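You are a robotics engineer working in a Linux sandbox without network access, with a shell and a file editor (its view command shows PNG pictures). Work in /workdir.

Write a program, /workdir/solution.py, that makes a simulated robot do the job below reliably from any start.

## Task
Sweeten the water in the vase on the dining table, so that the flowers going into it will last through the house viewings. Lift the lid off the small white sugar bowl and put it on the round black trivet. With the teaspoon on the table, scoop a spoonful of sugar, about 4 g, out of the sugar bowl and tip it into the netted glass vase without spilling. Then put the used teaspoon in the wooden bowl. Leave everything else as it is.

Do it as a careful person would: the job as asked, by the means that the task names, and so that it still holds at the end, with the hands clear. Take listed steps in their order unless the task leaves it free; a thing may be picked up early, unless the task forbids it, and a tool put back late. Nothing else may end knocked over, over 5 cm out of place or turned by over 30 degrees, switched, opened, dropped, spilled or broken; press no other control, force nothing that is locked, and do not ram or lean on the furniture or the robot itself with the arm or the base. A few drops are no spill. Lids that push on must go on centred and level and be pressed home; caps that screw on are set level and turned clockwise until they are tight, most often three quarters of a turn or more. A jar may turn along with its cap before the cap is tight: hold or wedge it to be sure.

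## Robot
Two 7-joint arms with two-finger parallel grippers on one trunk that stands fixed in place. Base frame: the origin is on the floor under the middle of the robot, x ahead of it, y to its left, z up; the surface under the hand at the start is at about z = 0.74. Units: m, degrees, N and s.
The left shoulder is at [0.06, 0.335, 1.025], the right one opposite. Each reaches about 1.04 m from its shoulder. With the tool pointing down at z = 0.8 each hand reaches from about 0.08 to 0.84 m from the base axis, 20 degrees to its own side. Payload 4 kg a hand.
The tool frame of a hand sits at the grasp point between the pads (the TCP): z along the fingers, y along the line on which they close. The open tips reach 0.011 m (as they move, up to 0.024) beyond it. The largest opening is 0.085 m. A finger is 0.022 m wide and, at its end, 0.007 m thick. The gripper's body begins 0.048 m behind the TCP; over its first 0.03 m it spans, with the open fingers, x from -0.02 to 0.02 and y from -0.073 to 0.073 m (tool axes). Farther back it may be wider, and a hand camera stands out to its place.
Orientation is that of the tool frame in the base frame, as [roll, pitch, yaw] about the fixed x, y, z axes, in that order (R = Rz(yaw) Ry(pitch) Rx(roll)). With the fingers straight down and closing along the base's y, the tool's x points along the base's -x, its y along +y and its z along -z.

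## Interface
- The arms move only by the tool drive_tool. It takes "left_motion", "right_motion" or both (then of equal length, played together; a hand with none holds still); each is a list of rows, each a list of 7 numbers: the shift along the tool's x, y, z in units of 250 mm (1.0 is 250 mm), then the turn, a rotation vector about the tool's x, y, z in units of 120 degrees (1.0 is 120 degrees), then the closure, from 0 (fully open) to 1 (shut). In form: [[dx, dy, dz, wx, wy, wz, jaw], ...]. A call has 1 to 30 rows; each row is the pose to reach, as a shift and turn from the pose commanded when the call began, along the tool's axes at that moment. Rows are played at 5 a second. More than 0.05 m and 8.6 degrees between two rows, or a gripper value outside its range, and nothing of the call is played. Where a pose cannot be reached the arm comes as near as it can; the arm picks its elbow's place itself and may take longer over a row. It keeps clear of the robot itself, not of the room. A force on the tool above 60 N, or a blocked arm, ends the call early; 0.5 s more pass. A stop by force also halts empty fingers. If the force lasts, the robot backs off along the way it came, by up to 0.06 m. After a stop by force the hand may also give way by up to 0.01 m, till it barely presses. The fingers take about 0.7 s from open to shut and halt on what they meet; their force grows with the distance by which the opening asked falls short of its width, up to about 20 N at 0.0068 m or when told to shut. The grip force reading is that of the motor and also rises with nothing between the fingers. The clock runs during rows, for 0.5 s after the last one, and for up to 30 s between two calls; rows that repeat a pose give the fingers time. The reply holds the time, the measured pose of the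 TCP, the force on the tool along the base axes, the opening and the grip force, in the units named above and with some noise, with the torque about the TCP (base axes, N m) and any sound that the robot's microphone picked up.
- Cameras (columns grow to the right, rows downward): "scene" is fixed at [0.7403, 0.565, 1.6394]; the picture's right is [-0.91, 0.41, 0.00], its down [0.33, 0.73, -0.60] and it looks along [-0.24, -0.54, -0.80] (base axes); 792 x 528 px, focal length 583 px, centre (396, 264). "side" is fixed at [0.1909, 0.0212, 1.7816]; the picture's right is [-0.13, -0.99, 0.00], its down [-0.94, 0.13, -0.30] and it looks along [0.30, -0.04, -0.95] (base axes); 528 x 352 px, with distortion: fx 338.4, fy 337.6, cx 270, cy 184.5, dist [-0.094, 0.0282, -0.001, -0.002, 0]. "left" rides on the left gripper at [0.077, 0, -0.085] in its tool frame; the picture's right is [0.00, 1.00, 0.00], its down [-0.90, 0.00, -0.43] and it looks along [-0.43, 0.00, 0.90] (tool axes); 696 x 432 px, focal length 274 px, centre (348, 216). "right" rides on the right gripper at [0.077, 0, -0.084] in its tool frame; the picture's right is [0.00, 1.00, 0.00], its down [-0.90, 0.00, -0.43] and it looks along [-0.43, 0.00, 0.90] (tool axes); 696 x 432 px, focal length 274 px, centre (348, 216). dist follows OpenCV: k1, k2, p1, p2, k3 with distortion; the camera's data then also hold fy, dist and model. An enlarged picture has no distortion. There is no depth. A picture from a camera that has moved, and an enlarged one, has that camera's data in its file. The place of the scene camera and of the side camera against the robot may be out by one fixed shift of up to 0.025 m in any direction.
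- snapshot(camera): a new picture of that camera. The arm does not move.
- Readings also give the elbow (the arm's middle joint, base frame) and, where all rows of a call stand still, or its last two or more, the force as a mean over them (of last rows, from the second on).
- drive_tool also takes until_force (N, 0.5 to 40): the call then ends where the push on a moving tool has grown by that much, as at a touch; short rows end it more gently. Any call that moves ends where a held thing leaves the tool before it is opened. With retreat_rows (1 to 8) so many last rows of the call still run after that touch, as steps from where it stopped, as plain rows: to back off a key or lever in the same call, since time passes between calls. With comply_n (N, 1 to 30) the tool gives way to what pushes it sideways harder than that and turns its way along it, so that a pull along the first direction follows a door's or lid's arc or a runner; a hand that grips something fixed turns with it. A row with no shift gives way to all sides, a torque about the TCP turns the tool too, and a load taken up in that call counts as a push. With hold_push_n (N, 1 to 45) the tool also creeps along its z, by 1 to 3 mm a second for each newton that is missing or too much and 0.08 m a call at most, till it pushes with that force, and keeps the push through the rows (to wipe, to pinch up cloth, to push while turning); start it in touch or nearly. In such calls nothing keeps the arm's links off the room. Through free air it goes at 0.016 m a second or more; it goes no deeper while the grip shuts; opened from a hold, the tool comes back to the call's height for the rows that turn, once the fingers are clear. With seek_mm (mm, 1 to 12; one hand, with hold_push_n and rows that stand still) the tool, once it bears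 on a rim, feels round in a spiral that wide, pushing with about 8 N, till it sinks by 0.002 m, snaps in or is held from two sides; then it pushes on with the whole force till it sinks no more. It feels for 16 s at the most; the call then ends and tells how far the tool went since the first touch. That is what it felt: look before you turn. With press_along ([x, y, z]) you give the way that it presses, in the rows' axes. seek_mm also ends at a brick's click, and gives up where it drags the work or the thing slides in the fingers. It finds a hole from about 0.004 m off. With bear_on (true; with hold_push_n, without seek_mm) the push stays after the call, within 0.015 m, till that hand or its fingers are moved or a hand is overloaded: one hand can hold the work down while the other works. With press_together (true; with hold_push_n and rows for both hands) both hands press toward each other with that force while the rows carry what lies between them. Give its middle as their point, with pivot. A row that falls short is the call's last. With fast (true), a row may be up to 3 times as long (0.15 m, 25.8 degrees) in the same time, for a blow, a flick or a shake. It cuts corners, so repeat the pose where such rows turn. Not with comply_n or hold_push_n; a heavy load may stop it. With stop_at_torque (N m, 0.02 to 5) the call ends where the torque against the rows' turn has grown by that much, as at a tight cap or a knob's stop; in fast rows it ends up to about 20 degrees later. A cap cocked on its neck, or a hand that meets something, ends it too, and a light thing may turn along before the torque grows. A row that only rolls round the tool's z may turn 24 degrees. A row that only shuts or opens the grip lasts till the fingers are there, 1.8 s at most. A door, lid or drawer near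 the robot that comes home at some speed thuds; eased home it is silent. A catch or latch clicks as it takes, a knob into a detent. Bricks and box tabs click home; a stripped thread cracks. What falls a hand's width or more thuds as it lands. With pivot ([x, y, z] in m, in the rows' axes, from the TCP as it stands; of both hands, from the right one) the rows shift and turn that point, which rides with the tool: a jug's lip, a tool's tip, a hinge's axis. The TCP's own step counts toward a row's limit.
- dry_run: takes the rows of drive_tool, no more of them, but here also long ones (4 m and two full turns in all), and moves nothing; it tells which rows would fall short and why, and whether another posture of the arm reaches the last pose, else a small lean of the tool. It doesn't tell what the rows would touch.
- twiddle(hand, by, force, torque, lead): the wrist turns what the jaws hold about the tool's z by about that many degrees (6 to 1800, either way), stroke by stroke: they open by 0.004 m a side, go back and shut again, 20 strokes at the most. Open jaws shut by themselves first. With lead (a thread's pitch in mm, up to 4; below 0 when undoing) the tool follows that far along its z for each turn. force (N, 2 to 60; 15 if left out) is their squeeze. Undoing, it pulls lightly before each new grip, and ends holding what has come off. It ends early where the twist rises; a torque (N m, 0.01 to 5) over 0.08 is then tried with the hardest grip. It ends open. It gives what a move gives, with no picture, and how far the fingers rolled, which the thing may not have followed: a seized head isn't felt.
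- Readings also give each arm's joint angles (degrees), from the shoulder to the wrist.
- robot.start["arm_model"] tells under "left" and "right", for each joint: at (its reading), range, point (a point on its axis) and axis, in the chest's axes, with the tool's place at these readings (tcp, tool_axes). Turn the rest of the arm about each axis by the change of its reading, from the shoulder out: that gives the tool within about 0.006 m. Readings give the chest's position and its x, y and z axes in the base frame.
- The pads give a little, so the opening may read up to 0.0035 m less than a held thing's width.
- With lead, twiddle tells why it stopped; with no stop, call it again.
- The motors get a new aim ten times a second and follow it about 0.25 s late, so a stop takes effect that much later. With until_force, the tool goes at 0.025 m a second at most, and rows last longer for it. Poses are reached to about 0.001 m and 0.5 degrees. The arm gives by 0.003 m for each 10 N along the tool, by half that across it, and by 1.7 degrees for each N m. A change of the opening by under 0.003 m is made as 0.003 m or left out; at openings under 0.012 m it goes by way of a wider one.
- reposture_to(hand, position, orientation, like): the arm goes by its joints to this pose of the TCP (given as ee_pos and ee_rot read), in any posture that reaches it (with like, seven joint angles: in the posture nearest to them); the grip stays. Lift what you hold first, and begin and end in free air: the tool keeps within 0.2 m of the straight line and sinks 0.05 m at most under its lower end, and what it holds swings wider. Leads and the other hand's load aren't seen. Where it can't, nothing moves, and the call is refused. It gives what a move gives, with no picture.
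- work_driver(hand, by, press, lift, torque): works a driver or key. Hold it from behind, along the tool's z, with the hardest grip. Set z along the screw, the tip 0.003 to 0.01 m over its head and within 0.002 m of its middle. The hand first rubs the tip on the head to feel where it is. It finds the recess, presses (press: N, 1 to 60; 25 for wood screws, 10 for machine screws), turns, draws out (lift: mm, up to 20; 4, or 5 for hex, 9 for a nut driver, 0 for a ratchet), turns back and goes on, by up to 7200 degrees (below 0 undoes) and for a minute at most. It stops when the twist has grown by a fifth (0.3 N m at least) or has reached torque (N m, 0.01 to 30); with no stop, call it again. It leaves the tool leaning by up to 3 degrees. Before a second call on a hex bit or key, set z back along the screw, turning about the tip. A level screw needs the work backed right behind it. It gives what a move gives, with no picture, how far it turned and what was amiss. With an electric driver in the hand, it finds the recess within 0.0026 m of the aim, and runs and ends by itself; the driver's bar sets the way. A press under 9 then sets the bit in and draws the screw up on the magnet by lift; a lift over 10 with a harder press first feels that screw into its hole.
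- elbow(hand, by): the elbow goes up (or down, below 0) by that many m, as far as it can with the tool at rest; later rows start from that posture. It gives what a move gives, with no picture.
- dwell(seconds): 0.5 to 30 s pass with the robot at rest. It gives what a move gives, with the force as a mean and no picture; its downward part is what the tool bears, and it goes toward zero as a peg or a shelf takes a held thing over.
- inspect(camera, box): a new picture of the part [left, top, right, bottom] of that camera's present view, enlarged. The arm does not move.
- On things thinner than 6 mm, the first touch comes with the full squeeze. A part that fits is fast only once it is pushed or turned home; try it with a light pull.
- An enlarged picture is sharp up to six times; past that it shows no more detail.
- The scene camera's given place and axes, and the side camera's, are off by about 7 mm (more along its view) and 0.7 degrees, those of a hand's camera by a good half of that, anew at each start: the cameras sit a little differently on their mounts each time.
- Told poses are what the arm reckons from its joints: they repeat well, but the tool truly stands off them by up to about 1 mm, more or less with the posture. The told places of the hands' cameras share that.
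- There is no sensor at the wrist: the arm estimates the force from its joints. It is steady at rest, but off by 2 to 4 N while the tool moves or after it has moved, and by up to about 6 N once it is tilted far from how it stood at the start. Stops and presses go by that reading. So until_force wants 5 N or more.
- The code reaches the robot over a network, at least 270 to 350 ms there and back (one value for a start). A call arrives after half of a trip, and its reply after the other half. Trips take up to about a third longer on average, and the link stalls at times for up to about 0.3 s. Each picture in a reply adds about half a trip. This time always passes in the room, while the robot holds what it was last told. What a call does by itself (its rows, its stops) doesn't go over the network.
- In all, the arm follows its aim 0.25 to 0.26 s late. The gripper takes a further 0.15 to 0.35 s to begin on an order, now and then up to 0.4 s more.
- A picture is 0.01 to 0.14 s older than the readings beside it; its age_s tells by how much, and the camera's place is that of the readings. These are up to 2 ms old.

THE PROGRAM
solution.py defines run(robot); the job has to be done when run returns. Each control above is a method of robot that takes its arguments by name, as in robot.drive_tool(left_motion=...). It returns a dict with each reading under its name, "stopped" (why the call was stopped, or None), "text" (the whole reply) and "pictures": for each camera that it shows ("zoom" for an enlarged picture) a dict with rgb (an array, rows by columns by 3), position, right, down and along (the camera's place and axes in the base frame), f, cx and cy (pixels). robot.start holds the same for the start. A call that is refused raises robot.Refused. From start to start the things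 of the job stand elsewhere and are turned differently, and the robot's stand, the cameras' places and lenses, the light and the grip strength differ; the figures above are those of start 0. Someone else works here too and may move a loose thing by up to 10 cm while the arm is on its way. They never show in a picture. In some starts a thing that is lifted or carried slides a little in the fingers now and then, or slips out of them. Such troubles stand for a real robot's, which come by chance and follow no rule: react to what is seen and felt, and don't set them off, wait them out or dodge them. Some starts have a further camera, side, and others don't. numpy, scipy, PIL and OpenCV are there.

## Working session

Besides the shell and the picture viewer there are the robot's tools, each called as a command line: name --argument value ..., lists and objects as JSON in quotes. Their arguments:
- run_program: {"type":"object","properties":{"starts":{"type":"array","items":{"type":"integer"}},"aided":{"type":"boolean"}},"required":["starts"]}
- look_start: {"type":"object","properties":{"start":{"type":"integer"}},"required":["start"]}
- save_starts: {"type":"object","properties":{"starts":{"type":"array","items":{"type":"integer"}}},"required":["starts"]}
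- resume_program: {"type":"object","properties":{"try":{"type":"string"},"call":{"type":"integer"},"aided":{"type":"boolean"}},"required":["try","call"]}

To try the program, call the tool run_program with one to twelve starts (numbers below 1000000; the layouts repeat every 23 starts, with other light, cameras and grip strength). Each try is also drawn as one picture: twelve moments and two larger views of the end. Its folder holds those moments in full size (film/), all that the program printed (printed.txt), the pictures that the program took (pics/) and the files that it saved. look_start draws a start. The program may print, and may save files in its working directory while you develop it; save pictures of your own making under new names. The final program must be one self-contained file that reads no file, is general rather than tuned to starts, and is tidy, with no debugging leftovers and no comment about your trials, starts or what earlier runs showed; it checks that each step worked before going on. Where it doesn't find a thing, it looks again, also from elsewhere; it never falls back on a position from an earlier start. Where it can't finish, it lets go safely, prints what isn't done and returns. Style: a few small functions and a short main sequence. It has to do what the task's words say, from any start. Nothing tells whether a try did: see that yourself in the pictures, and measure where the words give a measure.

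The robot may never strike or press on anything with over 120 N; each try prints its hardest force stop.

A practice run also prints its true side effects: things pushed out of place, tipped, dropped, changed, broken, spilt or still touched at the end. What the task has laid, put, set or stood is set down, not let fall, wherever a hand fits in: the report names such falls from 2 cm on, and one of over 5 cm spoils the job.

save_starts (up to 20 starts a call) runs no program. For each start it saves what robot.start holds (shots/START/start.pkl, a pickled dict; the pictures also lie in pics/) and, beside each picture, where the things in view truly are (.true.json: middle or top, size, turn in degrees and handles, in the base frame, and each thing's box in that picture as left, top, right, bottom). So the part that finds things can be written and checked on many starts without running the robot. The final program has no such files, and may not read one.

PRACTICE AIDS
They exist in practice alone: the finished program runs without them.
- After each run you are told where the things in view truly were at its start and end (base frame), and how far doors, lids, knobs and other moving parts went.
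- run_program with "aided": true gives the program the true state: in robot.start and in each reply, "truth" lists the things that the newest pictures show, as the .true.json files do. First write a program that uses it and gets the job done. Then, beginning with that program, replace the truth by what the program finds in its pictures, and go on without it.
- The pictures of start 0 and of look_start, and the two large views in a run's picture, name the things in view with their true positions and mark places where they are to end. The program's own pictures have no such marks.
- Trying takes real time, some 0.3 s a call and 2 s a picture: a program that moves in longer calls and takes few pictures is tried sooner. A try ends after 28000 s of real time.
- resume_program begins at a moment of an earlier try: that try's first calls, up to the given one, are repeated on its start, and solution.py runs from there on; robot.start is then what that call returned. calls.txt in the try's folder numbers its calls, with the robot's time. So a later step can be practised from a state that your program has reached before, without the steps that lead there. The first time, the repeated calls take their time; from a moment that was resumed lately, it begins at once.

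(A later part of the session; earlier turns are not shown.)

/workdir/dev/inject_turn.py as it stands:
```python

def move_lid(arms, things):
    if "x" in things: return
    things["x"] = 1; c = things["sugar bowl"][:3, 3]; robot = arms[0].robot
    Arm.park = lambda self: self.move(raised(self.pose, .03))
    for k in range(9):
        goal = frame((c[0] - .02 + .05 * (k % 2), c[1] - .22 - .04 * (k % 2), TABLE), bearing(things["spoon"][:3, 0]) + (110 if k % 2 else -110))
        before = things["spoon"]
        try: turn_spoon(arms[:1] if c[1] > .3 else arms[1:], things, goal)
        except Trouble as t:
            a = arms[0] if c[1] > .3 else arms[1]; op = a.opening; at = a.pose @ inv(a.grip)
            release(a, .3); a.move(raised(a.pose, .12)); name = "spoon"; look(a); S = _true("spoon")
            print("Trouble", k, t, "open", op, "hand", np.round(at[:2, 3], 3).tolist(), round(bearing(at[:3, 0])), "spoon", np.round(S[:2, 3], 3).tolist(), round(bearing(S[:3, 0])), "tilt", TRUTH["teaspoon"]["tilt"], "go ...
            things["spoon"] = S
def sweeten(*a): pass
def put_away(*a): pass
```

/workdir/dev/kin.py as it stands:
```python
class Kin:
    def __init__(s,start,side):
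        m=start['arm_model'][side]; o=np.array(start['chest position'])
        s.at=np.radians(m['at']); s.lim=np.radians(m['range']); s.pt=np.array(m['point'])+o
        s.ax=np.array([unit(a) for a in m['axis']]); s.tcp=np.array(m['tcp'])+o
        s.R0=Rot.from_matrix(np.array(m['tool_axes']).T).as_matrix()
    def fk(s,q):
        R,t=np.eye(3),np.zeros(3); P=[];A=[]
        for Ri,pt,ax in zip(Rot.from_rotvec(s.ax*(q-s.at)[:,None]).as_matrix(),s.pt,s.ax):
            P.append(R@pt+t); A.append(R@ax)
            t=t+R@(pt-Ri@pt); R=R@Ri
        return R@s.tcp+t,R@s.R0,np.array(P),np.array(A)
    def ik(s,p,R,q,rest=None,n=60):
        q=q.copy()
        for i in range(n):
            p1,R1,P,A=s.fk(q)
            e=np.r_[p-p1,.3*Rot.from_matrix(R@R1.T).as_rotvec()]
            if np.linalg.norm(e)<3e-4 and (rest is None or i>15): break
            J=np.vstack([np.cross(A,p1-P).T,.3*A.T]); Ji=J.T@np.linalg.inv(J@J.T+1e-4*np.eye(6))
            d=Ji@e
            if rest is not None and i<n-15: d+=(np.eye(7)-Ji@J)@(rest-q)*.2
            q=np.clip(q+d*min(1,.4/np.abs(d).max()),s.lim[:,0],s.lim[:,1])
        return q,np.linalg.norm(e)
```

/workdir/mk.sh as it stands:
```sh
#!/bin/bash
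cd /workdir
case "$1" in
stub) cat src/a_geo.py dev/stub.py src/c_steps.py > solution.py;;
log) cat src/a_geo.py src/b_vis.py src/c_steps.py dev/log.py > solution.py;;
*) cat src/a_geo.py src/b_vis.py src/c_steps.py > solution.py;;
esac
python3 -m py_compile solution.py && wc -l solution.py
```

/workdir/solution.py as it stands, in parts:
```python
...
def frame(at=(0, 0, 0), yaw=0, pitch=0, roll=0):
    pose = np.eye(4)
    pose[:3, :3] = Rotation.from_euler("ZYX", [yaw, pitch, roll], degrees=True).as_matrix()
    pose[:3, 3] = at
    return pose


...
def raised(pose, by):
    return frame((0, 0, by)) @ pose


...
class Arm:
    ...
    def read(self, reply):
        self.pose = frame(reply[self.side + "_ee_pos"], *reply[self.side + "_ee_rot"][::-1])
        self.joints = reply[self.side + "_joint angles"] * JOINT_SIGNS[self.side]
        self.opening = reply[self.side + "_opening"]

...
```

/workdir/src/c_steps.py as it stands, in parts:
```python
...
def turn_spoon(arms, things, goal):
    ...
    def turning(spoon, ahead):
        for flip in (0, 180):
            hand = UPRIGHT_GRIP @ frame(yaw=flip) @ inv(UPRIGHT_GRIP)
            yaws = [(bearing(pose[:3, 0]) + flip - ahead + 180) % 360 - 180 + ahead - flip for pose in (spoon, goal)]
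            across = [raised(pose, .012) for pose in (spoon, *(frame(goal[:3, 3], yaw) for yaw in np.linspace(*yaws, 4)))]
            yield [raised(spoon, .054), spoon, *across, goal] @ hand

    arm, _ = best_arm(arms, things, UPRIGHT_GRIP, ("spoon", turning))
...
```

```bash
cd /workdir && cat dev/sim.py
```

```text
"""kinematic stand-in: python3 dev/sim.py [-v] [-j jitter] [-i inject] layouts..."""
import sys,pickle,os,time,warnings; warnings.filterwarnings('ignore'); sys.path.insert(0,'/workdir'); os.chdir('/workdir')
os.environ['OMP_NUM_THREADS']=os.environ['OPENBLAS_NUM_THREADS']='1'
from tab import truth
SRC=os.environ.get('SRC','src')
exec(open(SRC+'/a_geo.py').read()+open(SRC+'/c_steps.py').read())
Rot=Rotation; unit=lambda a:np.array(a)/norm(a)
exec(open('dev/kin.py').read())
np.set_printoptions(linewidth=170,suppress=True,precision=2)
NAMES = {"lid": "sugar bowl lid", "sugar bowl": "sugar bowl", "trivet": "trivet", "vase": "netted glass vase", "wooden bowl": "wooden bowl", "spoon": "teaspoon"}
LAM=float(os.environ.get('LAM',1e-4)); WT=float(os.environ.get('WT',.3))
def ik(k,P,q,n=12):
    q=q.copy()
    for i in range(n):
        p1,R1,Q,A=k.fk(q); e=np.r_[P[:3,3]-p1,WT*Rot.from_matrix(P[:3,:3]@R1.T).as_rotvec()]
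        if norm(e)<5e-4: break
        J=np.vstack([np.cross(A,p1-Q).T,WT*A.T]); d=J.T@np.linalg.solve(J@J.T+LAM*np.eye(6),e)
        lock=(q+d<k.lim[:,0])|(q+d>k.lim[:,1])
        if lock.any(): J=J*~lock; d=J.T@np.linalg.solve(J@J.T+LAM*np.eye(6),e)+d*lock
        q=np.clip(q+d*min(1,.2/np.abs(d).max()),k.lim[:,0],k.lim[:,1])
    return q,norm(e)
_easiest=Arm.easiest
def _e2(self,things,*st,**k):
    t0=time.process_time(); r=_easiest(self,things,*st,**k); name=st[0][0]
    if not k: self.robot.worst['cpu']=round(self.robot.worst.get('cpu',0)+time.process_time()-t0,1)
    if sys._getframe(1).f_code.co_name=='travel':
        self.robot.worst['ease']=min(self.robot.worst.get('ease',(9,)),(round(float(r.ease),2),name))
        if self.robot.v: sys.stdout.write(f"   ease {name} {r.ease:.2f} at {things[name][:2,3]} hd {bearing(r.path[0][:3,0]):.0f} ahead {self.ahead(things[name]):.0f} swing {r.joints is not self.joints} z {r.route[:,2,3]} hds {[round(bearing(p[:3,0])) for p in r.route[1:4]]} cpu {time.process_time()-t0:.1f}\n")
    return r
Arm.easiest=_e2
class Fake:
    class Refused(Exception): pass
    def __init__(s,n,verbose):
        s.start=pickle.load(open(f'shots/{n}/start.pkl','rb')); s.k={sd:Kin(s.start,sd) for sd in SHOULDER}; s.q={sd:s.k[sd].at.copy() for sd in SHOULDER}
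        s.jaw={sd:0 for sd in SHOULDER}; s.v=verbose; s.worst={}; s.swings=0
    def pose(s,sd,q=None):
        p,R,_,_=s.k[sd].fk(s.q[sd] if q is None else q); P=np.eye(4); P[:3,:3]=R; P[:3,3]=p; return P
    def where(s):
        fr=sys._getframe(1); ch=[]
        while fr and fr.f_code.co_name!='run': ch.append(fr.f_code.co_name); fr=fr.f_back
        return [c for c in ch if c not in ('where','play','reply','track','drive_tool','reposture_to','move','carry','succeeds')]
    def track(s,sd):
        k,q=s.k[sd],s.q[sd]; m=np.degrees(np.minimum(q-k.lim[:,0],k.lim[:,1]-q)); ez=k.fk(q)[2][3,2]
        ch=s.where()
        if 'swing' in ch or not any(c in ch for c in('move_lid','sweeten','put_away','approach','travel')): return
        if m.min()<s.worst.get('m',(999,))[0]: s.worst['m']=(round(m.min()),int(m.argmin())+1,'<'.join(ch[:3]))
        if ez<s.worst.get('e',(9,))[0]: s.worst['e']=(round(float(ez),2),'<'.join(ch[:3]))
    def reply(s,sd):
        P=s.pose(sd); ch=s.where()
        if s.v and not {'fingers','look_around'}&set(ch): print(sd[0],np.round(np.degrees(s.q[sd])*JOINT_SIGNS[sd]).astype(int),np.round(postures(sd,P)[0]).astype(int),'<'.join(ch))
        return {sd+'_ee_pos':P[:3,3],sd+'_ee_rot':Rot.from_matrix(P[:3,:3]).as_euler('xyz',degrees=True),sd+'_opening':.02 if 'move_lid' in ch else .008,'stopped':None,sd+'_joint angles':np.degrees(s.q[sd]),sd+'_elbow':s.k[sd].fk(s.q[sd])[2][3]}
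    def play(s,kw,real):
        sd='left' if 'left_motion' in kw else 'right'; P=s.pose(sd); q=s.q[sd]; worst=0
        for pose in between([P]+[P@to_pose(np.array(r[:6])*np.repeat([.25,120],3)) for r in kw[sd+'_motion']],.03,5):
            q,e=ik(s.k[sd],pose,q); worst=max(worst,e)
            if real: s.q[sd]=q; s.track(sd)
        return sd,worst
    def drive_tool(s,**kw):
        sd,e=s.play(kw,True); e*='swing' not in s.where(); s.worst['err']=max(s.worst.get('err',0),round(e*1000)); return s.reply(sd)
    def dry_run(s,**kw):
        sd,e=s.play(kw,False); return {'text':'every row is in reach' if e<.003 else sd+' hand would fall short'}
    def reposture_to(s,hand,position,orientation,like):
        k=s.k[hand]; P=frame(position,*orientation[::-1]); like=np.radians(like); s.swings+=1
        a=np.radians(postures(hand,P)[0]); b=a.copy(); b[5]*=-1; b[[4,6]]=(b[[4,6]]+2*np.pi)%(2*np.pi)-np.pi
        c=[ik(k,P,np.clip(x,k.lim[:,0],k.lim[:,1]),40) for x in (a*JOINT_SIGNS[hand],b*JOINT_SIGNS[hand],like)]; c=[q for q,e in c if e<2e-3]
        if not c: raise s.Refused('no posture')
        s.q[hand]=min(c,key=lambda q:norm(q-like)); s.track(hand); return s.reply(hand)
def simulate(n,verbose=False,jit=0,inject=(),seed=0):
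    T=truth(n); rng=np.random.default_rng([n,seed]); G=globals(); inject=list(inject)
    W={k:frame([*T[v]['centre'][:2],TABLE+.058*(k=='lid')],T[v]['yaw']*(k=='spoon')) for k,v in NAMES.items()}
    if jit:
        for _ in range(999):
            V={k:frame(np.r_[rng.uniform(-jit,jit,2)*(1,.999),0])@p@frame(yaw=rng.uniform(-180,180)*(k=='spoon')) for k,p in W.items() if k!='lid'}
            if all(apart(V[a],V[b])>SIZE.get(a,(.07,))[0]+SIZE.get(b,(.07,))[0]+.04 for a in V for b in V if a<b): break
        W={**V,'lid':raised(V['sugar bowl'],.058)}
    def survey(arms,things):
        for k in W: things.setdefault(k,W[k])
    def locate(arm,name,things):
        if name in inject and arm.held: inject.remove(name); raise Trouble('inj')
        arm.robot.loaded=name=='sugar bowl'; arm.robot.looks=0
    def examine_spoon(arm):
        arm.robot.looks+=1; arm.grip=frame((rng.uniform(-.003,.003),0,0),0,rng.uniform(-4,2))@HANDLE_GRIP if jit else HANDLE_GRIP
        if arm.robot.loaded and arm.robot.looks==2 and 'short' in inject: inject.remove('short'); return .5
        return 1 if arm.robot.loaded or arm.robot.looks==1 else 0
    tr=[]
    G.update(survey=survey,locate=locate,examine_spoon=examine_spoon,lies_upturned=lambda *a:'up' in inject and not inject.remove('up'),refine=lambda *a:(1,a[2]),look=lambda a:None,print=lambda *a:(tr.append(' '.join(map(str,a))) if str(a[0]).startswith(('Trouble','Not')) else __builtins__.print(*a) if hasattr(__builtins__,'print') else __builtins__['print'](*a)))
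    r=Fake(n,verbose); run(r); return r.worst,[t for t in tr if 'inj' not in t and 'came up' not in t and 'upside' not in t],r.swings
def job(a): return a,simulate(*a)
if __name__=='__main__':
    import argparse,multiprocessing as mp
    ap=argparse.ArgumentParser(); ap.add_argument('-v',action='store_true'); ap.add_argument('-j',type=float,default=0); ap.add_argument('-i',default=''); ap.add_argument('-n',type=int,default=1); ap.add_argument('-s',type=int,default=0); ap.add_argument('-a',action='store_true'); ap.add_argument('L',type=int,nargs='*'); A=ap.parse_args()
    jobs=[(n,A.v,A.j,A.i.split(',') if A.i else (),sd) for sd in range(A.s,A.s+A.n) for n in A.L or range(23)]; M=[];bad=0
    with mp.Pool(1 if A.v else 2) as p:
        for a,(w,tr,sw) in p.imap(job,jobs):
            M.append((w['m'][0],w['e'][0],w['ease'][0],sw)); bad+=bool(tr)
            if A.a or A.v or tr or w['m'][0]<8 or w['e'][0]<1.05 or w['err']>4: sys.stdout.write(f'{a[0]}/{a[4]} {w} {tr[:2]} {len(tr)} {tr[-1][:8] if tr else ""}\n'); sys.stdout.flush()
    M=np.array(M); sys.stdout.write(f'n {len(M)} troubled {bad} margin pct {np.percentile(M[:,0],[0,10,50])} elbow {np.percentile(M[:,1],[0,10,50])} ease {np.percentile(M[:,2],[0,10,50])} parks {M[:,3].mean():.2f}\n')
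```

```bash
cd /workdir && SRC=dev/src_v5 timeout 560 python3 dev/sim.py -j .04 -a > /tmp/sim_v5_j.txt 2>&1; timeout 300 python3 dev/sim.py -j .04 -a > /tmp/sim_new_j.txt 2>&1; paste -d'\n' /tmp/sim_v5_j.txt /tmp/sim_new_j.txt | cut -c1-200
```

```text
0/0 {'err': 0, 'cpu': 7.0, 'ease': (0.73, 'spoon'), 'm': (25, 4, 'release<turn_spoon<take_spoon'), 'e': (1.16, 'take_spoon<sweeten')} [] 0 
0/0 {'err': 0, 'cpu': 6.0, 'ease': (0.7, 'sugar bowl'), 'm': (20, 4, 'pinch_handle<take_spoon<sweeten'), 'e': (1.16, 'pour<sweeten')} [] 0 
1/0 {'err': 0, 'cpu': 6.2, 'ease': (0.2, 'sugar bowl'), 'm': (8, 4, 'scoop<sweeten'), 'e': (1.13, 'scoop<sweeten')} [] 0 
1/0 {'err': 0, 'cpu': 5.7, 'ease': (0.73, 'spoon'), 'm': (25, 5, 'scoop<sweeten'), 'e': (1.18, 'pinch_handle<take_spoon<sweeten')} [] 0 
2/0 {'err': 0, 'cpu': 7.7, 'ease': (0.38, 'spoon'), 'm': (14, 4, 'turn_spoon<take_spoon<sweeten'), 'e': (1.16, 'close_on<take_spoon<sweeten')} [] 0 
2/0 {'err': 0, 'cpu': 7.5, 'ease': (0.53, 'spoon'), 'm': (17, 4, 'close_on<pinch_handle<turn_spoon'), 'e': (1.16, 'pinch_handle<take_spoon<sweeten')} [] 0 
3/0 {'cpu': 6.0, 'ease': (0.63, 'spoon'), 'm': (20, 5, 'scoop<sweeten'), 'e': (1.16, 'pour<sweeten'), 'err': 0} [] 0 
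3/0 {'cpu': 5.8, 'ease': (0.63, 'spoon'), 'm': (20, 5, 'scoop<sweeten'), 'e': (1.16, 'pour<sweeten'), 'err': 0} [] 0 
4/0 {'cpu': 8.7, 'ease': (0.61, 'sugar bowl'), 'm': (24, 5, 'scoop<sweeten'), 'e': (1.18, 'pour<sweeten'), 'err': 0} [] 0 
4/0 {'cpu': 9.2, 'ease': (0.64, 'sugar bowl'), 'm': (24, 5, 'scoop<sweeten'), 'e': (1.18, 'pour<sweeten'), 'err': 0} [] 0 
5/0 {'cpu': 7.0, 'ease': (0.23, 'spoon'), 'm': (11, 5, 'scoop<sweeten'), 'e': (1.15, 'scoop<sweeten'), 'err': 0} [] 0 
5/0 {'cpu': 8.7, 'ease': (0.66, 'spoon'), 'm': (21, 7, 'close_on<pinch_handle<take_spoon'), 'e': (1.19, 'scoop<sweeten'), 'err': 0} [] 0 
6/0 {'err': 32, 'cpu': 8.8, 'ease': (-0.73, 'sugar bowl'), 'm': (0, 4, 'scoop<sweeten'), 'e': (1.04, 'scoop<sweeten')} [] 0 
6/0 {'err': 30, 'cpu': 9.6, 'ease': (-0.74, 'sugar bowl'), 'm': (0, 4, 'scoop<sweeten'), 'e': (0.96, 'scoop<sweeten')} [] 0 
7/0 {'err': 0, 'cpu': 8.7, 'ease': (0.53, 'spoon'), 'm': (18, 6, 'travel<approach<take_spoon'), 'e': (1.17, 'pour<sweeten')} [] 0 
7/0 {'err': 0, 'cpu': 9.4, 'ease': (0.69, 'spoon'), 'm': (21, 7, 'close_on<pinch_handle<take_spoon'), 'e': (1.17, 'scoop<sweeten')} [] 0 
8/0 {'cpu': 5.6, 'ease': (0.61, 'wooden bowl'), 'm': (25, 4, 'put_away'), 'e': (1.13, 'release<put_away'), 'err': 0} [] 0 
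8/0 {'cpu': 5.6, 'ease': (0.61, 'wooden bowl'), 'm': (25, 4, 'put_away'), 'e': (1.13, 'release<put_away'), 'err': 0} [] 0 
9/0 {'err': 0, 'cpu': 11.3, 'ease': (0.46, 'spoon'), 'm': (19, 5, 'scoop<sweeten'), 'e': (1.16, 'pour<sweeten')} [] 0 
9/0 {'err': 0, 'cpu': 11.5, 'ease': (0.47, 'spoon'), 'm': (19, 5, 'scoop<sweeten'), 'e': (1.16, 'pour<sweeten')} [] 0 
10/0 {'cpu': 7.7, 'ease': (-0.09, 'vase'), 'm': (8, 7, 'scoop<sweeten'), 'e': (1.18, 'take_spoon<sweeten'), 'err': 0} [] 0 
10/0 {'cpu': 6.7, 'ease': (-0.06, 'sugar bowl'), 'm': (25, 6, 'travel<approach<pour'), 'e': (1.08, 'scoop<sweeten'), 'err': 0} [] 0 
11/0 {'cpu': 6.6, 'ease': (0.74, 'sugar bowl'), 'm': (5, 7, 'pour<sweeten'), 'e': (1.17, 'take_spoon<sweeten'), 'err': 0} [] 0 
11/0 {'cpu': 6.6, 'ease': (0.74, 'sugar bowl'), 'm': (5, 7, 'pour<sweeten'), 'e': (1.17, 'pinch_handle<take_spoon<sweeten'), 'err': 0} [] 0 
12/0 {'cpu': 7.2, 'ease': (0.3, 'sugar bowl'), 'm': (10, 4, 'scoop<sweeten'), 'e': (1.09, 'take_spoon<sweeten'), 'err': 0} [] 0 
12/0 {'cpu': 6.8, 'ease': (0.37, 'spoon'), 'm': (16, 5, 'scoop<sweeten'), 'e': (1.15, 'pour<sweeten'), 'err': 0} [] 0 
13/0 {'cpu': 11.2, 'ease': (0.2, 'sugar bowl'), 'm': (9, 5, 'scoop<sweeten'), 'e': (1.07, 'scoop<sweeten'), 'err': 0} [] 0 
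13/0 {'cpu': 12.2, 'ease': (0.47, 'spoon'), 'm': (17, 7, 'close_on<pinch_handle<take_spoon'), 'e': (1.18, 'scoop<sweeten'), 'err': 0} [] 0 
14/0 {'cpu': 5.0, 'ease': (0.73, 'spoon'), 'm': (27, 4, 'travel<approach<pour'), 'e': (1.15, 'travel<approach<scoop'), 'err': 0} [] 0 
14/0 {'cpu': 5.3, 'ease': (0.61, 'wooden bowl'), 'm': (19, 4, 'put_away'), 'e': (0.98, 'pour<sweeten'), 'err': 0} [] 0 
15/0 {'cpu': 3.6, 'ease': (0.65, 'spoon'), 'm': (22, 4, 'scoop<sweeten'), 'e': (1.14, 'pour<sweeten'), 'err': 0} [] 0 
15/0 {'cpu': 4.4, 'ease': (0.65, 'spoon'), 'm': (22, 4, 'scoop<sweeten'), 'e': (1.14, 'pour<sweeten'), 'err': 0} [] 0 
16/0 {'cpu': 6.7, 'ease': (0.78, 'spoon'), 'm': (29, 7, 'scoop<sweeten'), 'e': (1.16, 'scoop<sweeten'), 'err': 0} [] 0 
16/0 {'cpu': 6.0, 'ease': (0.67, 'spoon'), 'm': (24, 4, 'scoop<sweeten'), 'e': (1.17, 'pour<sweeten'), 'err': 0} [] 0 
17/0 {'err': 0, 'cpu': 6.0, 'ease': (0.64, 'vase'), 'm': (22, 4, 'travel<approach<pour'), 'e': (1.11, 'take_spoon<sweeten')} [] 0 
17/0 {'err': 0, 'cpu': 6.8, 'ease': (0.64, 'vase'), 'm': (22, 4, 'travel<approach<pour'), 'e': (1.13, 'close_on<pinch_handle<take_spoon')} [] 0 
18/0 {'err': 0, 'cpu': 5.1, 'ease': (0.74, 'wooden bowl'), 'm': (28, 4, 'release<put_away'), 'e': (1.17, 'take_spoon<sweeten')} [] 0 
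18/0 {'err': 0, 'cpu': 5.2, 'ease': (0.74, 'wooden bowl'), 'm': (28, 4, 'release<put_away'), 'e': (1.17, 'pinch_handle<take_spoon<sweeten')} [] 0 
19/0 {'err': 0, 'cpu': 6.1, 'ease': (0.78, 'sugar bowl'), 'm': (25, 7, 'take_spoon<sweeten'), 'e': (1.18, 'scoop<sweeten')} [] 0 
19/0 {'err': 0, 'cpu': 6.4, 'ease': (0.78, 'sugar bowl'), 'm': (25, 7, 'pinch_handle<take_spoon<sweeten'), 'e': (1.18, 'scoop<sweeten')} [] 0 
20/0 {'err': 0, 'cpu': 6.9, 'ease': (0.83, 'spoon'), 'm': (25, 7, 'scoop<sweeten'), 'e': (1.17, 'scoop<sweeten')} [] 0 
20/0 {'err': 0, 'cpu': 8.2, 'ease': (0.76, 'spoon'), 'm': (27, 6, 'travel<approach<take_spoon'), 'e': (1.16, 'scoop<sweeten')} [] 0 
21/0 {'err': 0, 'cpu': 7.5, 'ease': (0.66, 'spoon'), 'm': (22, 4, 'scoop<sweeten'), 'e': (1.17, 'pour<sweeten')} [] 0 
21/0 {'err': 0, 'cpu': 7.5, 'ease': (0.41, 'spoon'), 'm': (0, 4, 'pinch_handle<turn_spoon<take_spoon'), 'e': (1.08, 'pinch_handle<turn_spoon<take_spoon')} [] 0 
22/0 {'err': 0, 'cpu': 3.2, 'ease': (0.64, 'sugar bowl'), 'm': (22, 4, 'scoop<sweeten'), 'e': (1.14, 'travel<approach<scoop')} [] 0 
22/0 {'err': 0, 'cpu': 3.2, 'ease': (0.64, 'sugar bowl'), 'm': (22, 4, 'scoop<sweeten'), 'e': (1.13, 'travel<approach<scoop')} [] 0 
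n 23 troubled 0 margin pct [ 0.  8. 22.] elbow [1.04 1.09 1.16] ease [-0.73  0.2   0.63] parks 5.65
n 23 troubled 0 margin pct [ 0.   7.2 21. ] elbow [0.96 1.08 1.16] ease [-0.74  0.38  0.64] parks 5.61
```

```bash
cd /workdir && python3 - <<'E'
s=open('src/c_steps.py').read()
old='''            across = [raised(pose, .012) for pose in (spoon, *(frame(goal[:3, 3], yaw) for yaw in np.linspace(*yaws, 4)))]
            yield [raised(spoon, .054), spoon, *across, goal] @ hand
'''
new='''            across = [spoon, *(frame(goal[:3, 3], yaw) for yaw in np.linspace(*yaws, 4))]
            yield [raised(spoon, .054), spoon, *raised(across, .012), goal] @ hand
'''
assert old in s
open('src/c_steps.py','w').write(s.replace(old,new))
E
./mk.sh log && cat dev/inject_turn.py >> solution.py; timeout 300 python3 dev/sim.py 0 2 20 21 -a
```

```text
843 solution.py
0/0 {'err': 0, 'cpu': 8.3, 'ease': (0.68, 'spoon'), 'm': (23, 5, 'scoop<sweeten'), 'e': (1.17, 'pinch_handle<take_spoon<sweeten')} [] 0 
2/0 {'err': 0, 'cpu': 4.2, 'ease': (0.82, 'spoon'), 'm': (24, 5, 'scoop<sweeten'), 'e': (1.14, 'close_on<pinch_handle<take_spoon')} [] 0 
20/0 {'err': 0, 'cpu': 10.9, 'ease': (0.76, 'spoon'), 'm': (27, 6, 'travel<approach<take_spoon'), 'e': (1.16, 'scoop<sweeten')} [] 0 
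21/0 {'err': 0, 'cpu': 5.6, 'ease': (0.78, 'spoon'), 'm': (27, 7, 'scoop<sweeten'), 'e': (1.18, 'scoop<sweeten')} [] 0 
n 4 troubled 0 margin pct [23.  23.3 25.5] elbow [1.14 1.15 1.17] ease [0.68 0.7  0.77] parks 5.50
```

run_program --starts '[57,112,45,118,117,107]' --aided true

```text
start 57: the program ran to its end; ended at 293 s after 139 calls; force stops 0; side effects: none; picture: runs/050_start57/film.png
truly, at the start (base frame, m): sugar bowl lid middle [0.63, -0.25, 0.816], turned -90.0 degrees; trivet middle [0.62, 0.02, 0.749], turned -90.0 degrees; teaspoon middle [0.624, -0.418, 0.747], turned -11.0 degrees; sugar bowl middle [0.63, -0.25, 0.772], turned -90.0 degrees; netted glass vase middle [1.031, -0.27, 0.839], turned 44.0 degrees; wooden bowl middle [0.341, -0.113, 0.798], turned -71.0 degrees; checked place mat middle [0.361, -0.166, 0.741], its own corners [[0.212, 0.061, 0.742], [0.214, -0.381, 0.742], [0.506, -0.388, 0.742], [0.505, 0.054, 0.742]], 100% lying open; salt shaker middle [0.45, 0.2, 0.784], turned -90.0 degrees
truly, at the end (base frame, m): sugar bowl lid middle [0.63, -0.25, 0.816], turned -90.0 degrees; trivet middle [0.62, 0.02, 0.749], turned -90.0 degrees; teaspoon middle [0.612, -0.478, 0.747], turned 6.0 degrees; sugar bowl middle [0.63, -0.25, 0.772], turned -90.0 degrees; netted glass vase middle [1.031, -0.27, 0.839], turned 44.0 degrees; wooden bowl middle [0.341, -0.113, 0.798], turned -71.0 degrees; checked place mat middle [0.361, -0.166, 0.741], its own corners [[0.212, 0.061, 0.742], [0.214, -0.381, 0.742], [0.506, -0.388, 0.742], [0.505, 0.054, 0.742]], 100% lying open; checked place mat middle [0.976, -0.535, 0.741], its own corners [[0.749, -0.684, 0.742], [1.191, -0.682, 0.742], [1.198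, -0.39, 0.742], [0.756, -0.391, 0.743]], 100% lying open
166 Trouble 3 the spoon slipped out open 0.0 hand [0.666, -0.513] -86 spoon [0.667, -0.514] -110 tilt 5 goal -12
196 Trouble 4 the spoon slipped out open 0.0 hand [0.611, -0.471] 138 spoon [0.609, -0.471] 116 tilt 5 goal 140
218 Trouble 5 the spoon slipped out open 0.0 hand [0.657, -0.516] 115 spoon [0.622, -0.484] 116 tilt 0 goal -134

start 112: the program ran to its end; ended at 304 s after 143 calls; force stops 0; side effects: none; picture: runs/050_start112/film.png
truly, at the start (base frame, m): sugar bowl lid middle [0.63, 0.45, 0.816], turned -90.0 degrees; trivet middle [0.62, 0.72, 0.749], turned -90.0 degrees; teaspoon middle [0.629, 0.104, 0.747], turned 32.0 degrees; sugar bowl middle [0.63, 0.45, 0.772], turned -90.0 degrees; netted glass vase middle [1.023, 0.444, 0.839], turned 125.0 degrees; wooden bowl middle [0.397, 0.32, 0.799], turned -133.0 degrees; checked place mat middle [0.362, 0.534, 0.741], its own corners [[0.213, 0.761, 0.742], [0.214, 0.319, 0.742], [0.506, 0.312, 0.742], [0.505, 0.754, 0.742]], 100% lying open
truly, at the end (base frame, m): sugar bowl lid middle [0.63, 0.45, 0.816], turned -90.0 degrees; trivet middle [0.62, 0.72, 0.749], turned -90.0 degrees; teaspoon middle [0.608, 0.232, 0.747], turned -11.0 degrees; sugar bowl middle [0.63, 0.45, 0.772], turned -90.0 degrees; netted glass vase middle [1.023, 0.444, 0.839], turned 125.0 degrees; wooden bowl middle [0.397, 0.32, 0.799], turned -133.0 degrees; checked place mat middle [0.362, 0.534, 0.741], its own corners [[0.213, 0.761, 0.742], [0.214, 0.319, 0.742], [0.506, 0.312, 0.742], [0.505, 0.754, 0.742]], 100% lying open; checked place mat middle [0.976, 0.165, 0.741], its own corners [[0.749, 0.016, 0.742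], [1.191, 0.018, 0.742], [1.198, 0.31, 0.742], [0.756, 0.308, 0.743]], 100% lying open
96 Trouble 0 the spoon slipped out open 0.0 hand [0.615, 0.174] 32 spoon [0.623, 0.119] 28 tilt 18 goal -80
124 Trouble 1 the spoon slipped out open 0.0 hand [0.655, 0.181] 27 spoon [0.635, 0.138] 24 tilt 18 goal 138
150 Trouble 2 the spoon slipped out open 0.0 hand [0.616, 0.21] 23 spoon [0.625, 0.159] 22 tilt 5 goal -86
199 Trouble 4 the spoon slipped out open 0.0 hand [0.608, 0.234] 76 spoon [0.609, 0.231] 99 tilt 5 goal 22
280 Trouble 7 the spoon slipped out open 0.0 hand [0.66, 0.195] 89 spoon [0.638, 0.208] 99 tilt 0 goal -151

start 45: the program ran to its end; ended at 304 s after 142 calls; force stops 0; side effects: none; picture: runs/050_start45/film.png
truly, at the start (base frame, m): sugar bowl lid middle [0.63, -0.05, 0.816], turned -90.0 degrees; trivet middle [0.62, 0.22, 0.749], turned -90.0 degrees; teaspoon middle [0.442, -0.285, 0.747], turned 56.0 degrees; sugar bowl middle [0.63, -0.05, 0.772], turned -90.0 degrees; netted glass vase middle [0.832, -0.073, 0.839], turned -29.0 degrees; wooden bowl middle [0.347, 0.016, 0.798], turned -143.0 degrees; checked place mat middle [0.361, 0.034, 0.741], its own corners [[0.212, 0.261, 0.742], [0.214, -0.181, 0.742], [0.506, -0.188, 0.742], [0.505, 0.254, 0.742]], 100% lying open
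truly, at the end (base frame, m): sugar bowl lid middle [0.63, -0.05, 0.816], turned -90.0 degrees; trivet middle [0.62, 0.22, 0.749], turned -90.0 degrees; teaspoon middle [0.611, -0.273, 0.747], turned 93.0 degrees; sugar bowl middle [0.63, -0.05, 0.772], turned -90.0 degrees; netted glass vase middle [0.832, -0.073, 0.839], turned -29.0 degrees; wooden bowl middle [0.347, 0.016, 0.798], turned -143.0 degrees; checked place mat middle [0.976, -0.335, 0.741], its own corners [[0.749, -0.484, 0.742], [1.191, -0.482, 0.742], [1.198, -0.19, 0.742], [0.756, -0.191, 0.743]], 100% lying open; checked place mat middle [0.361, 0.034, 0.741], its own corners [[0.212, 0.261, 0.742], [0.214, -0.181, 0.742], [0.506, -0.188, 0.742], [0.505, 0.254, 0.742]], 100% lying open
94 Trouble 0 the spoon slipped out open 0.0 hand [0.592, -0.265] 56 spoon [0.545, -0.274] 60 tilt 18 goal -56
120 Trouble 1 the spoon slipped out open 0.0 hand [0.637, -0.306] 58 spoon [0.592, -0.29] 61 tilt 5 goal 170
169 Trouble 3 the spoon slipped out open 0.0 hand [0.647, -0.299] -50 spoon [0.608, -0.293] -48 tilt 13 goal 61
216 Trouble 5 the spoon slipped out open 0.0 hand [0.661, -0.312] -137 spoon [0.661, -0.308] -156 tilt 5 goal -48

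start 118: the program ran to its end; ended at 300 s after 143 calls; force stops 0; side effects: none; picture: runs/050_start118/film.png
truly, at the start (base frame, m): sugar bowl lid middle [0.63, -0.05, 0.816], turned -90.0 degrees; trivet middle [0.62, 0.22, 0.749], turned -90.0 degrees; teaspoon middle [0.542, -0.159, 0.747], turned -99.0 degrees; sugar bowl middle [0.63, -0.05, 0.772], turned -90.0 degrees; netted glass vase middle [0.872, -0.061, 0.839], turned -155.0 degrees; wooden bowl middle [0.374, -0.023, 0.798], turned 94.0 degrees; checked place mat middle [0.361, 0.034, 0.741], its own corners [[0.213, 0.261, 0.742], [0.214, -0.181, 0.742], [0.506, -0.188, 0.742], [0.505, 0.254, 0.742]], 100% lying open; salt shaker middle [0.45, 0.4, 0.784], turned -90.0 degrees
truly, at the end (base frame, m): sugar bowl lid middle [0.63, -0.05, 0.816], turned -90.0 degrees; trivet middle [0.62, 0.22, 0.749], turned -90.0 degrees; teaspoon middle [0.612, -0.27, 0.747], turned -72.0 degrees; sugar bowl middle [0.63, -0.05, 0.772], turned -90.0 degrees; netted glass vase middle [0.872, -0.061, 0.839], turned -155.0 degrees; wooden bowl middle [0.374, -0.023, 0.798], turned 94.0 degrees; checked place mat middle [0.976, -0.335, 0.741], its own corners [[0.749, -0.484, 0.742], [1.191, -0.482, 0.742], [1.198, -0.19, 0.742], [0.756, -0.192, 0.743]], 100% lying open; checked place mat middle [0.361, 0.034, 0.741], its own corners [[0.213, 0.261, 0.742], [0.214, -0.181, 0.742], [0.506, -0.188, 0.742], [0.505, 0.254, 0.742]], 100% lying open
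102 Trouble 0 the spoon slipped out open 0.0 hand [0.622, -0.265] 43 spoon [0.622, -0.265] 20 tilt 5 goal 148
124 Trouble 1 the spoon slipped out open 0.0 hand [0.656, -0.311] 20 spoon [0.63, -0.281] 22 tilt 18 goal 130
197 Trouble 4 the spoon slipped out open 0.0 hand [0.612, -0.276] -38 spoon [0.61, -0.275] -14 tilt 5 goal -88
222 Trouble 5 the spoon slipped out open 0.0 hand [0.655, -0.312] -14 spoon [0.62, -0.271] -13 tilt 13 goal 96
247 Trouble 6 the spoon slipped out open 0.0 hand [0.608, -0.272] -83 spoon [0.611, -0.271] -62 tilt 0 goal -123
272 Trouble 7 the spoon slipped out open 0.0 hand [0.659, -0.313] -59 spoon [0.627, -0.296] -66 tilt 18 goal 48
299 Trouble 8 the spoon slipped out open 0.0 hand [0.611, -0.275] -92 spoon [0.612, -0.27] -72 tilt 5 goal -176

start 117: the program ran to its end; ended at 301 s after 140 calls; force stops 0; side effects: none; picture: runs/050_start117/film.png
truly, at the start (base frame, m): sugar bowl lid middle [0.63, -0.05, 0.816], turned -90.0 degrees; trivet middle [0.62, 0.22, 0.749], turned -90.0 degrees; teaspoon middle [0.373, -0.421, 0.747], turned -110.0 degrees; sugar bowl middle [0.63, -0.05, 0.772], turned -90.0 degrees; netted glass vase middle [0.894, -0.101, 0.839], turned 21.0 degrees; wooden bowl middle [0.331, 0.044, 0.798], turned 141.0 degrees; checked place mat middle [0.361, 0.034, 0.741], its own corners [[0.213, 0.261, 0.742], [0.214, -0.181, 0.742], [0.506, -0.188, 0.742], [0.505, 0.254, 0.742]], 100% lying open
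truly, at the end (base frame, m): sugar bowl lid middle [0.63, -0.05, 0.816], turned -90.0 degrees; trivet middle [0.62, 0.22, 0.749], turned -90.0 degrees; teaspoon middle [0.614, -0.272, 0.747], turned 154.0 degrees; sugar bowl middle [0.63, -0.05, 0.772], turned -90.0 degrees; netted glass vase middle [0.894, -0.101, 0.839], turned 21.0 degrees; wooden bowl middle [0.331, 0.044, 0.798], turned 141.0 degrees; checked place mat middle [0.976, -0.335, 0.741], its own corners [[0.749, -0.484, 0.742], [1.191, -0.482, 0.742], [1.198, -0.19, 0.742], [0.756, -0.192, 0.743]], 100% lying open
101 Trouble 0 the spoon slipped out open 0.0 hand [0.626, -0.273] -4 spoon [0.624, -0.274] -6 tilt 0 goal 142
150 Trouble 2 the spoon slipped out open 0.0 hand [0.627, -0.285] 104 spoon [0.653, -0.308] 101 tilt 13 goal -6
253 Trouble 6 the spoon slipped out open 0.0 hand [0.611, -0.276] 171 spoon [0.611, -0.276] -167 tilt 5 goal 101
276 Trouble 7 the spoon slipped out open 0.0 hand [0.646, -0.303] -167 spoon [0.618, -0.277] -171 tilt 18 goal -57
301 Trouble 8 the spoon slipped out open 0.0 hand [0.612, -0.271] 131 spoon [0.614, -0.272] 154 tilt 5 goal 79

start 107: the program ran to its end; ended at 299 s after 140 calls; force stops 0; side effects: none; picture: runs/050_start107/film.png
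truly, at the start (base frame, m): sugar bowl lid middle [0.63, 0.0, 0.816], turned -90.0 degrees; trivet middle [0.62, 0.27, 0.749], turned -90.0 degrees; teaspoon middle [0.691, -0.229, 0.747], turned -132.0 degrees; sugar bowl middle [0.63, 0.0, 0.772], turned -90.0 degrees; netted glass vase middle [0.987, 0.007, 0.839], turned -5.0 degrees; wooden bowl middle [0.279, 0.048, 0.798], turned -78.0 degrees; checked place mat middle [0.361, 0.084, 0.741], its own corners [[0.213, 0.311, 0.742], [0.214, -0.131, 0.742], [0.506, -0.138, 0.742], [0.505, 0.304, 0.742]], 100% lying open; salt shaker middle [0.45, 0.45, 0.784], turned -90.0 degrees
truly, at the end (base frame, m): sugar bowl lid middle [0.63, 0.0, 0.816], turned -90.0 degrees; trivet middle [0.62, 0.27, 0.749], turned -90.0 degrees; teaspoon middle [0.608, -0.217, 0.747], turned 45.0 degrees; sugar bowl middle [0.63, 0.0, 0.772], turned -90.0 degrees; netted glass vase middle [0.987, 0.007, 0.839], turned -5.0 degrees; wooden bowl middle [0.279, 0.048, 0.798], turned -78.0 degrees; checked place mat middle [0.976, -0.285, 0.741], its own corners [[0.749, -0.434, 0.742], [1.191, -0.432, 0.742], [1.198, -0.14, 0.742], [0.756, -0.142, 0.743]], 100% lying open; checked place mat middle [0.361, 0.084, 0.741], its own corners [[0.213, 0.311, 0.742], [0.214, -0.131, 0.742], [0.506, -0.138, 0.742], [0.505, 0.304, 0.742]], 100% lying open
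154 Trouble 2 the spoon slipped out open 0.0 hand [0.611, -0.223] -44 spoon [0.609, -0.224] -71 tilt 5 goal 118
175 Trouble 3 the fingers missed the spoon open 0.0 hand [0.609, -0.224] -71 spoon [0.695, -0.202] -81 tilt 5 goal 39
226 Trouble 5 the spoon slipped out open 0.0 hand [0.659, -0.252] 129 spoon [0.663, -0.256] 156 tilt 5 goal -81
```

```bash
cd /workdir && ./mk.sh && awk 'length > 120 {print FILENAME": "FNR": "length}' solution.py; rm -rf dev/src_v6 && cp -r src dev/src_v6; tail -5 solution.py
```

```text
771 solution.py
        if not jobs:
            return
    for arm in arms:
        succeeds(robot, (let_go, arm, things))
    print("Not done:", "; ".join(what for _, what in jobs))
```

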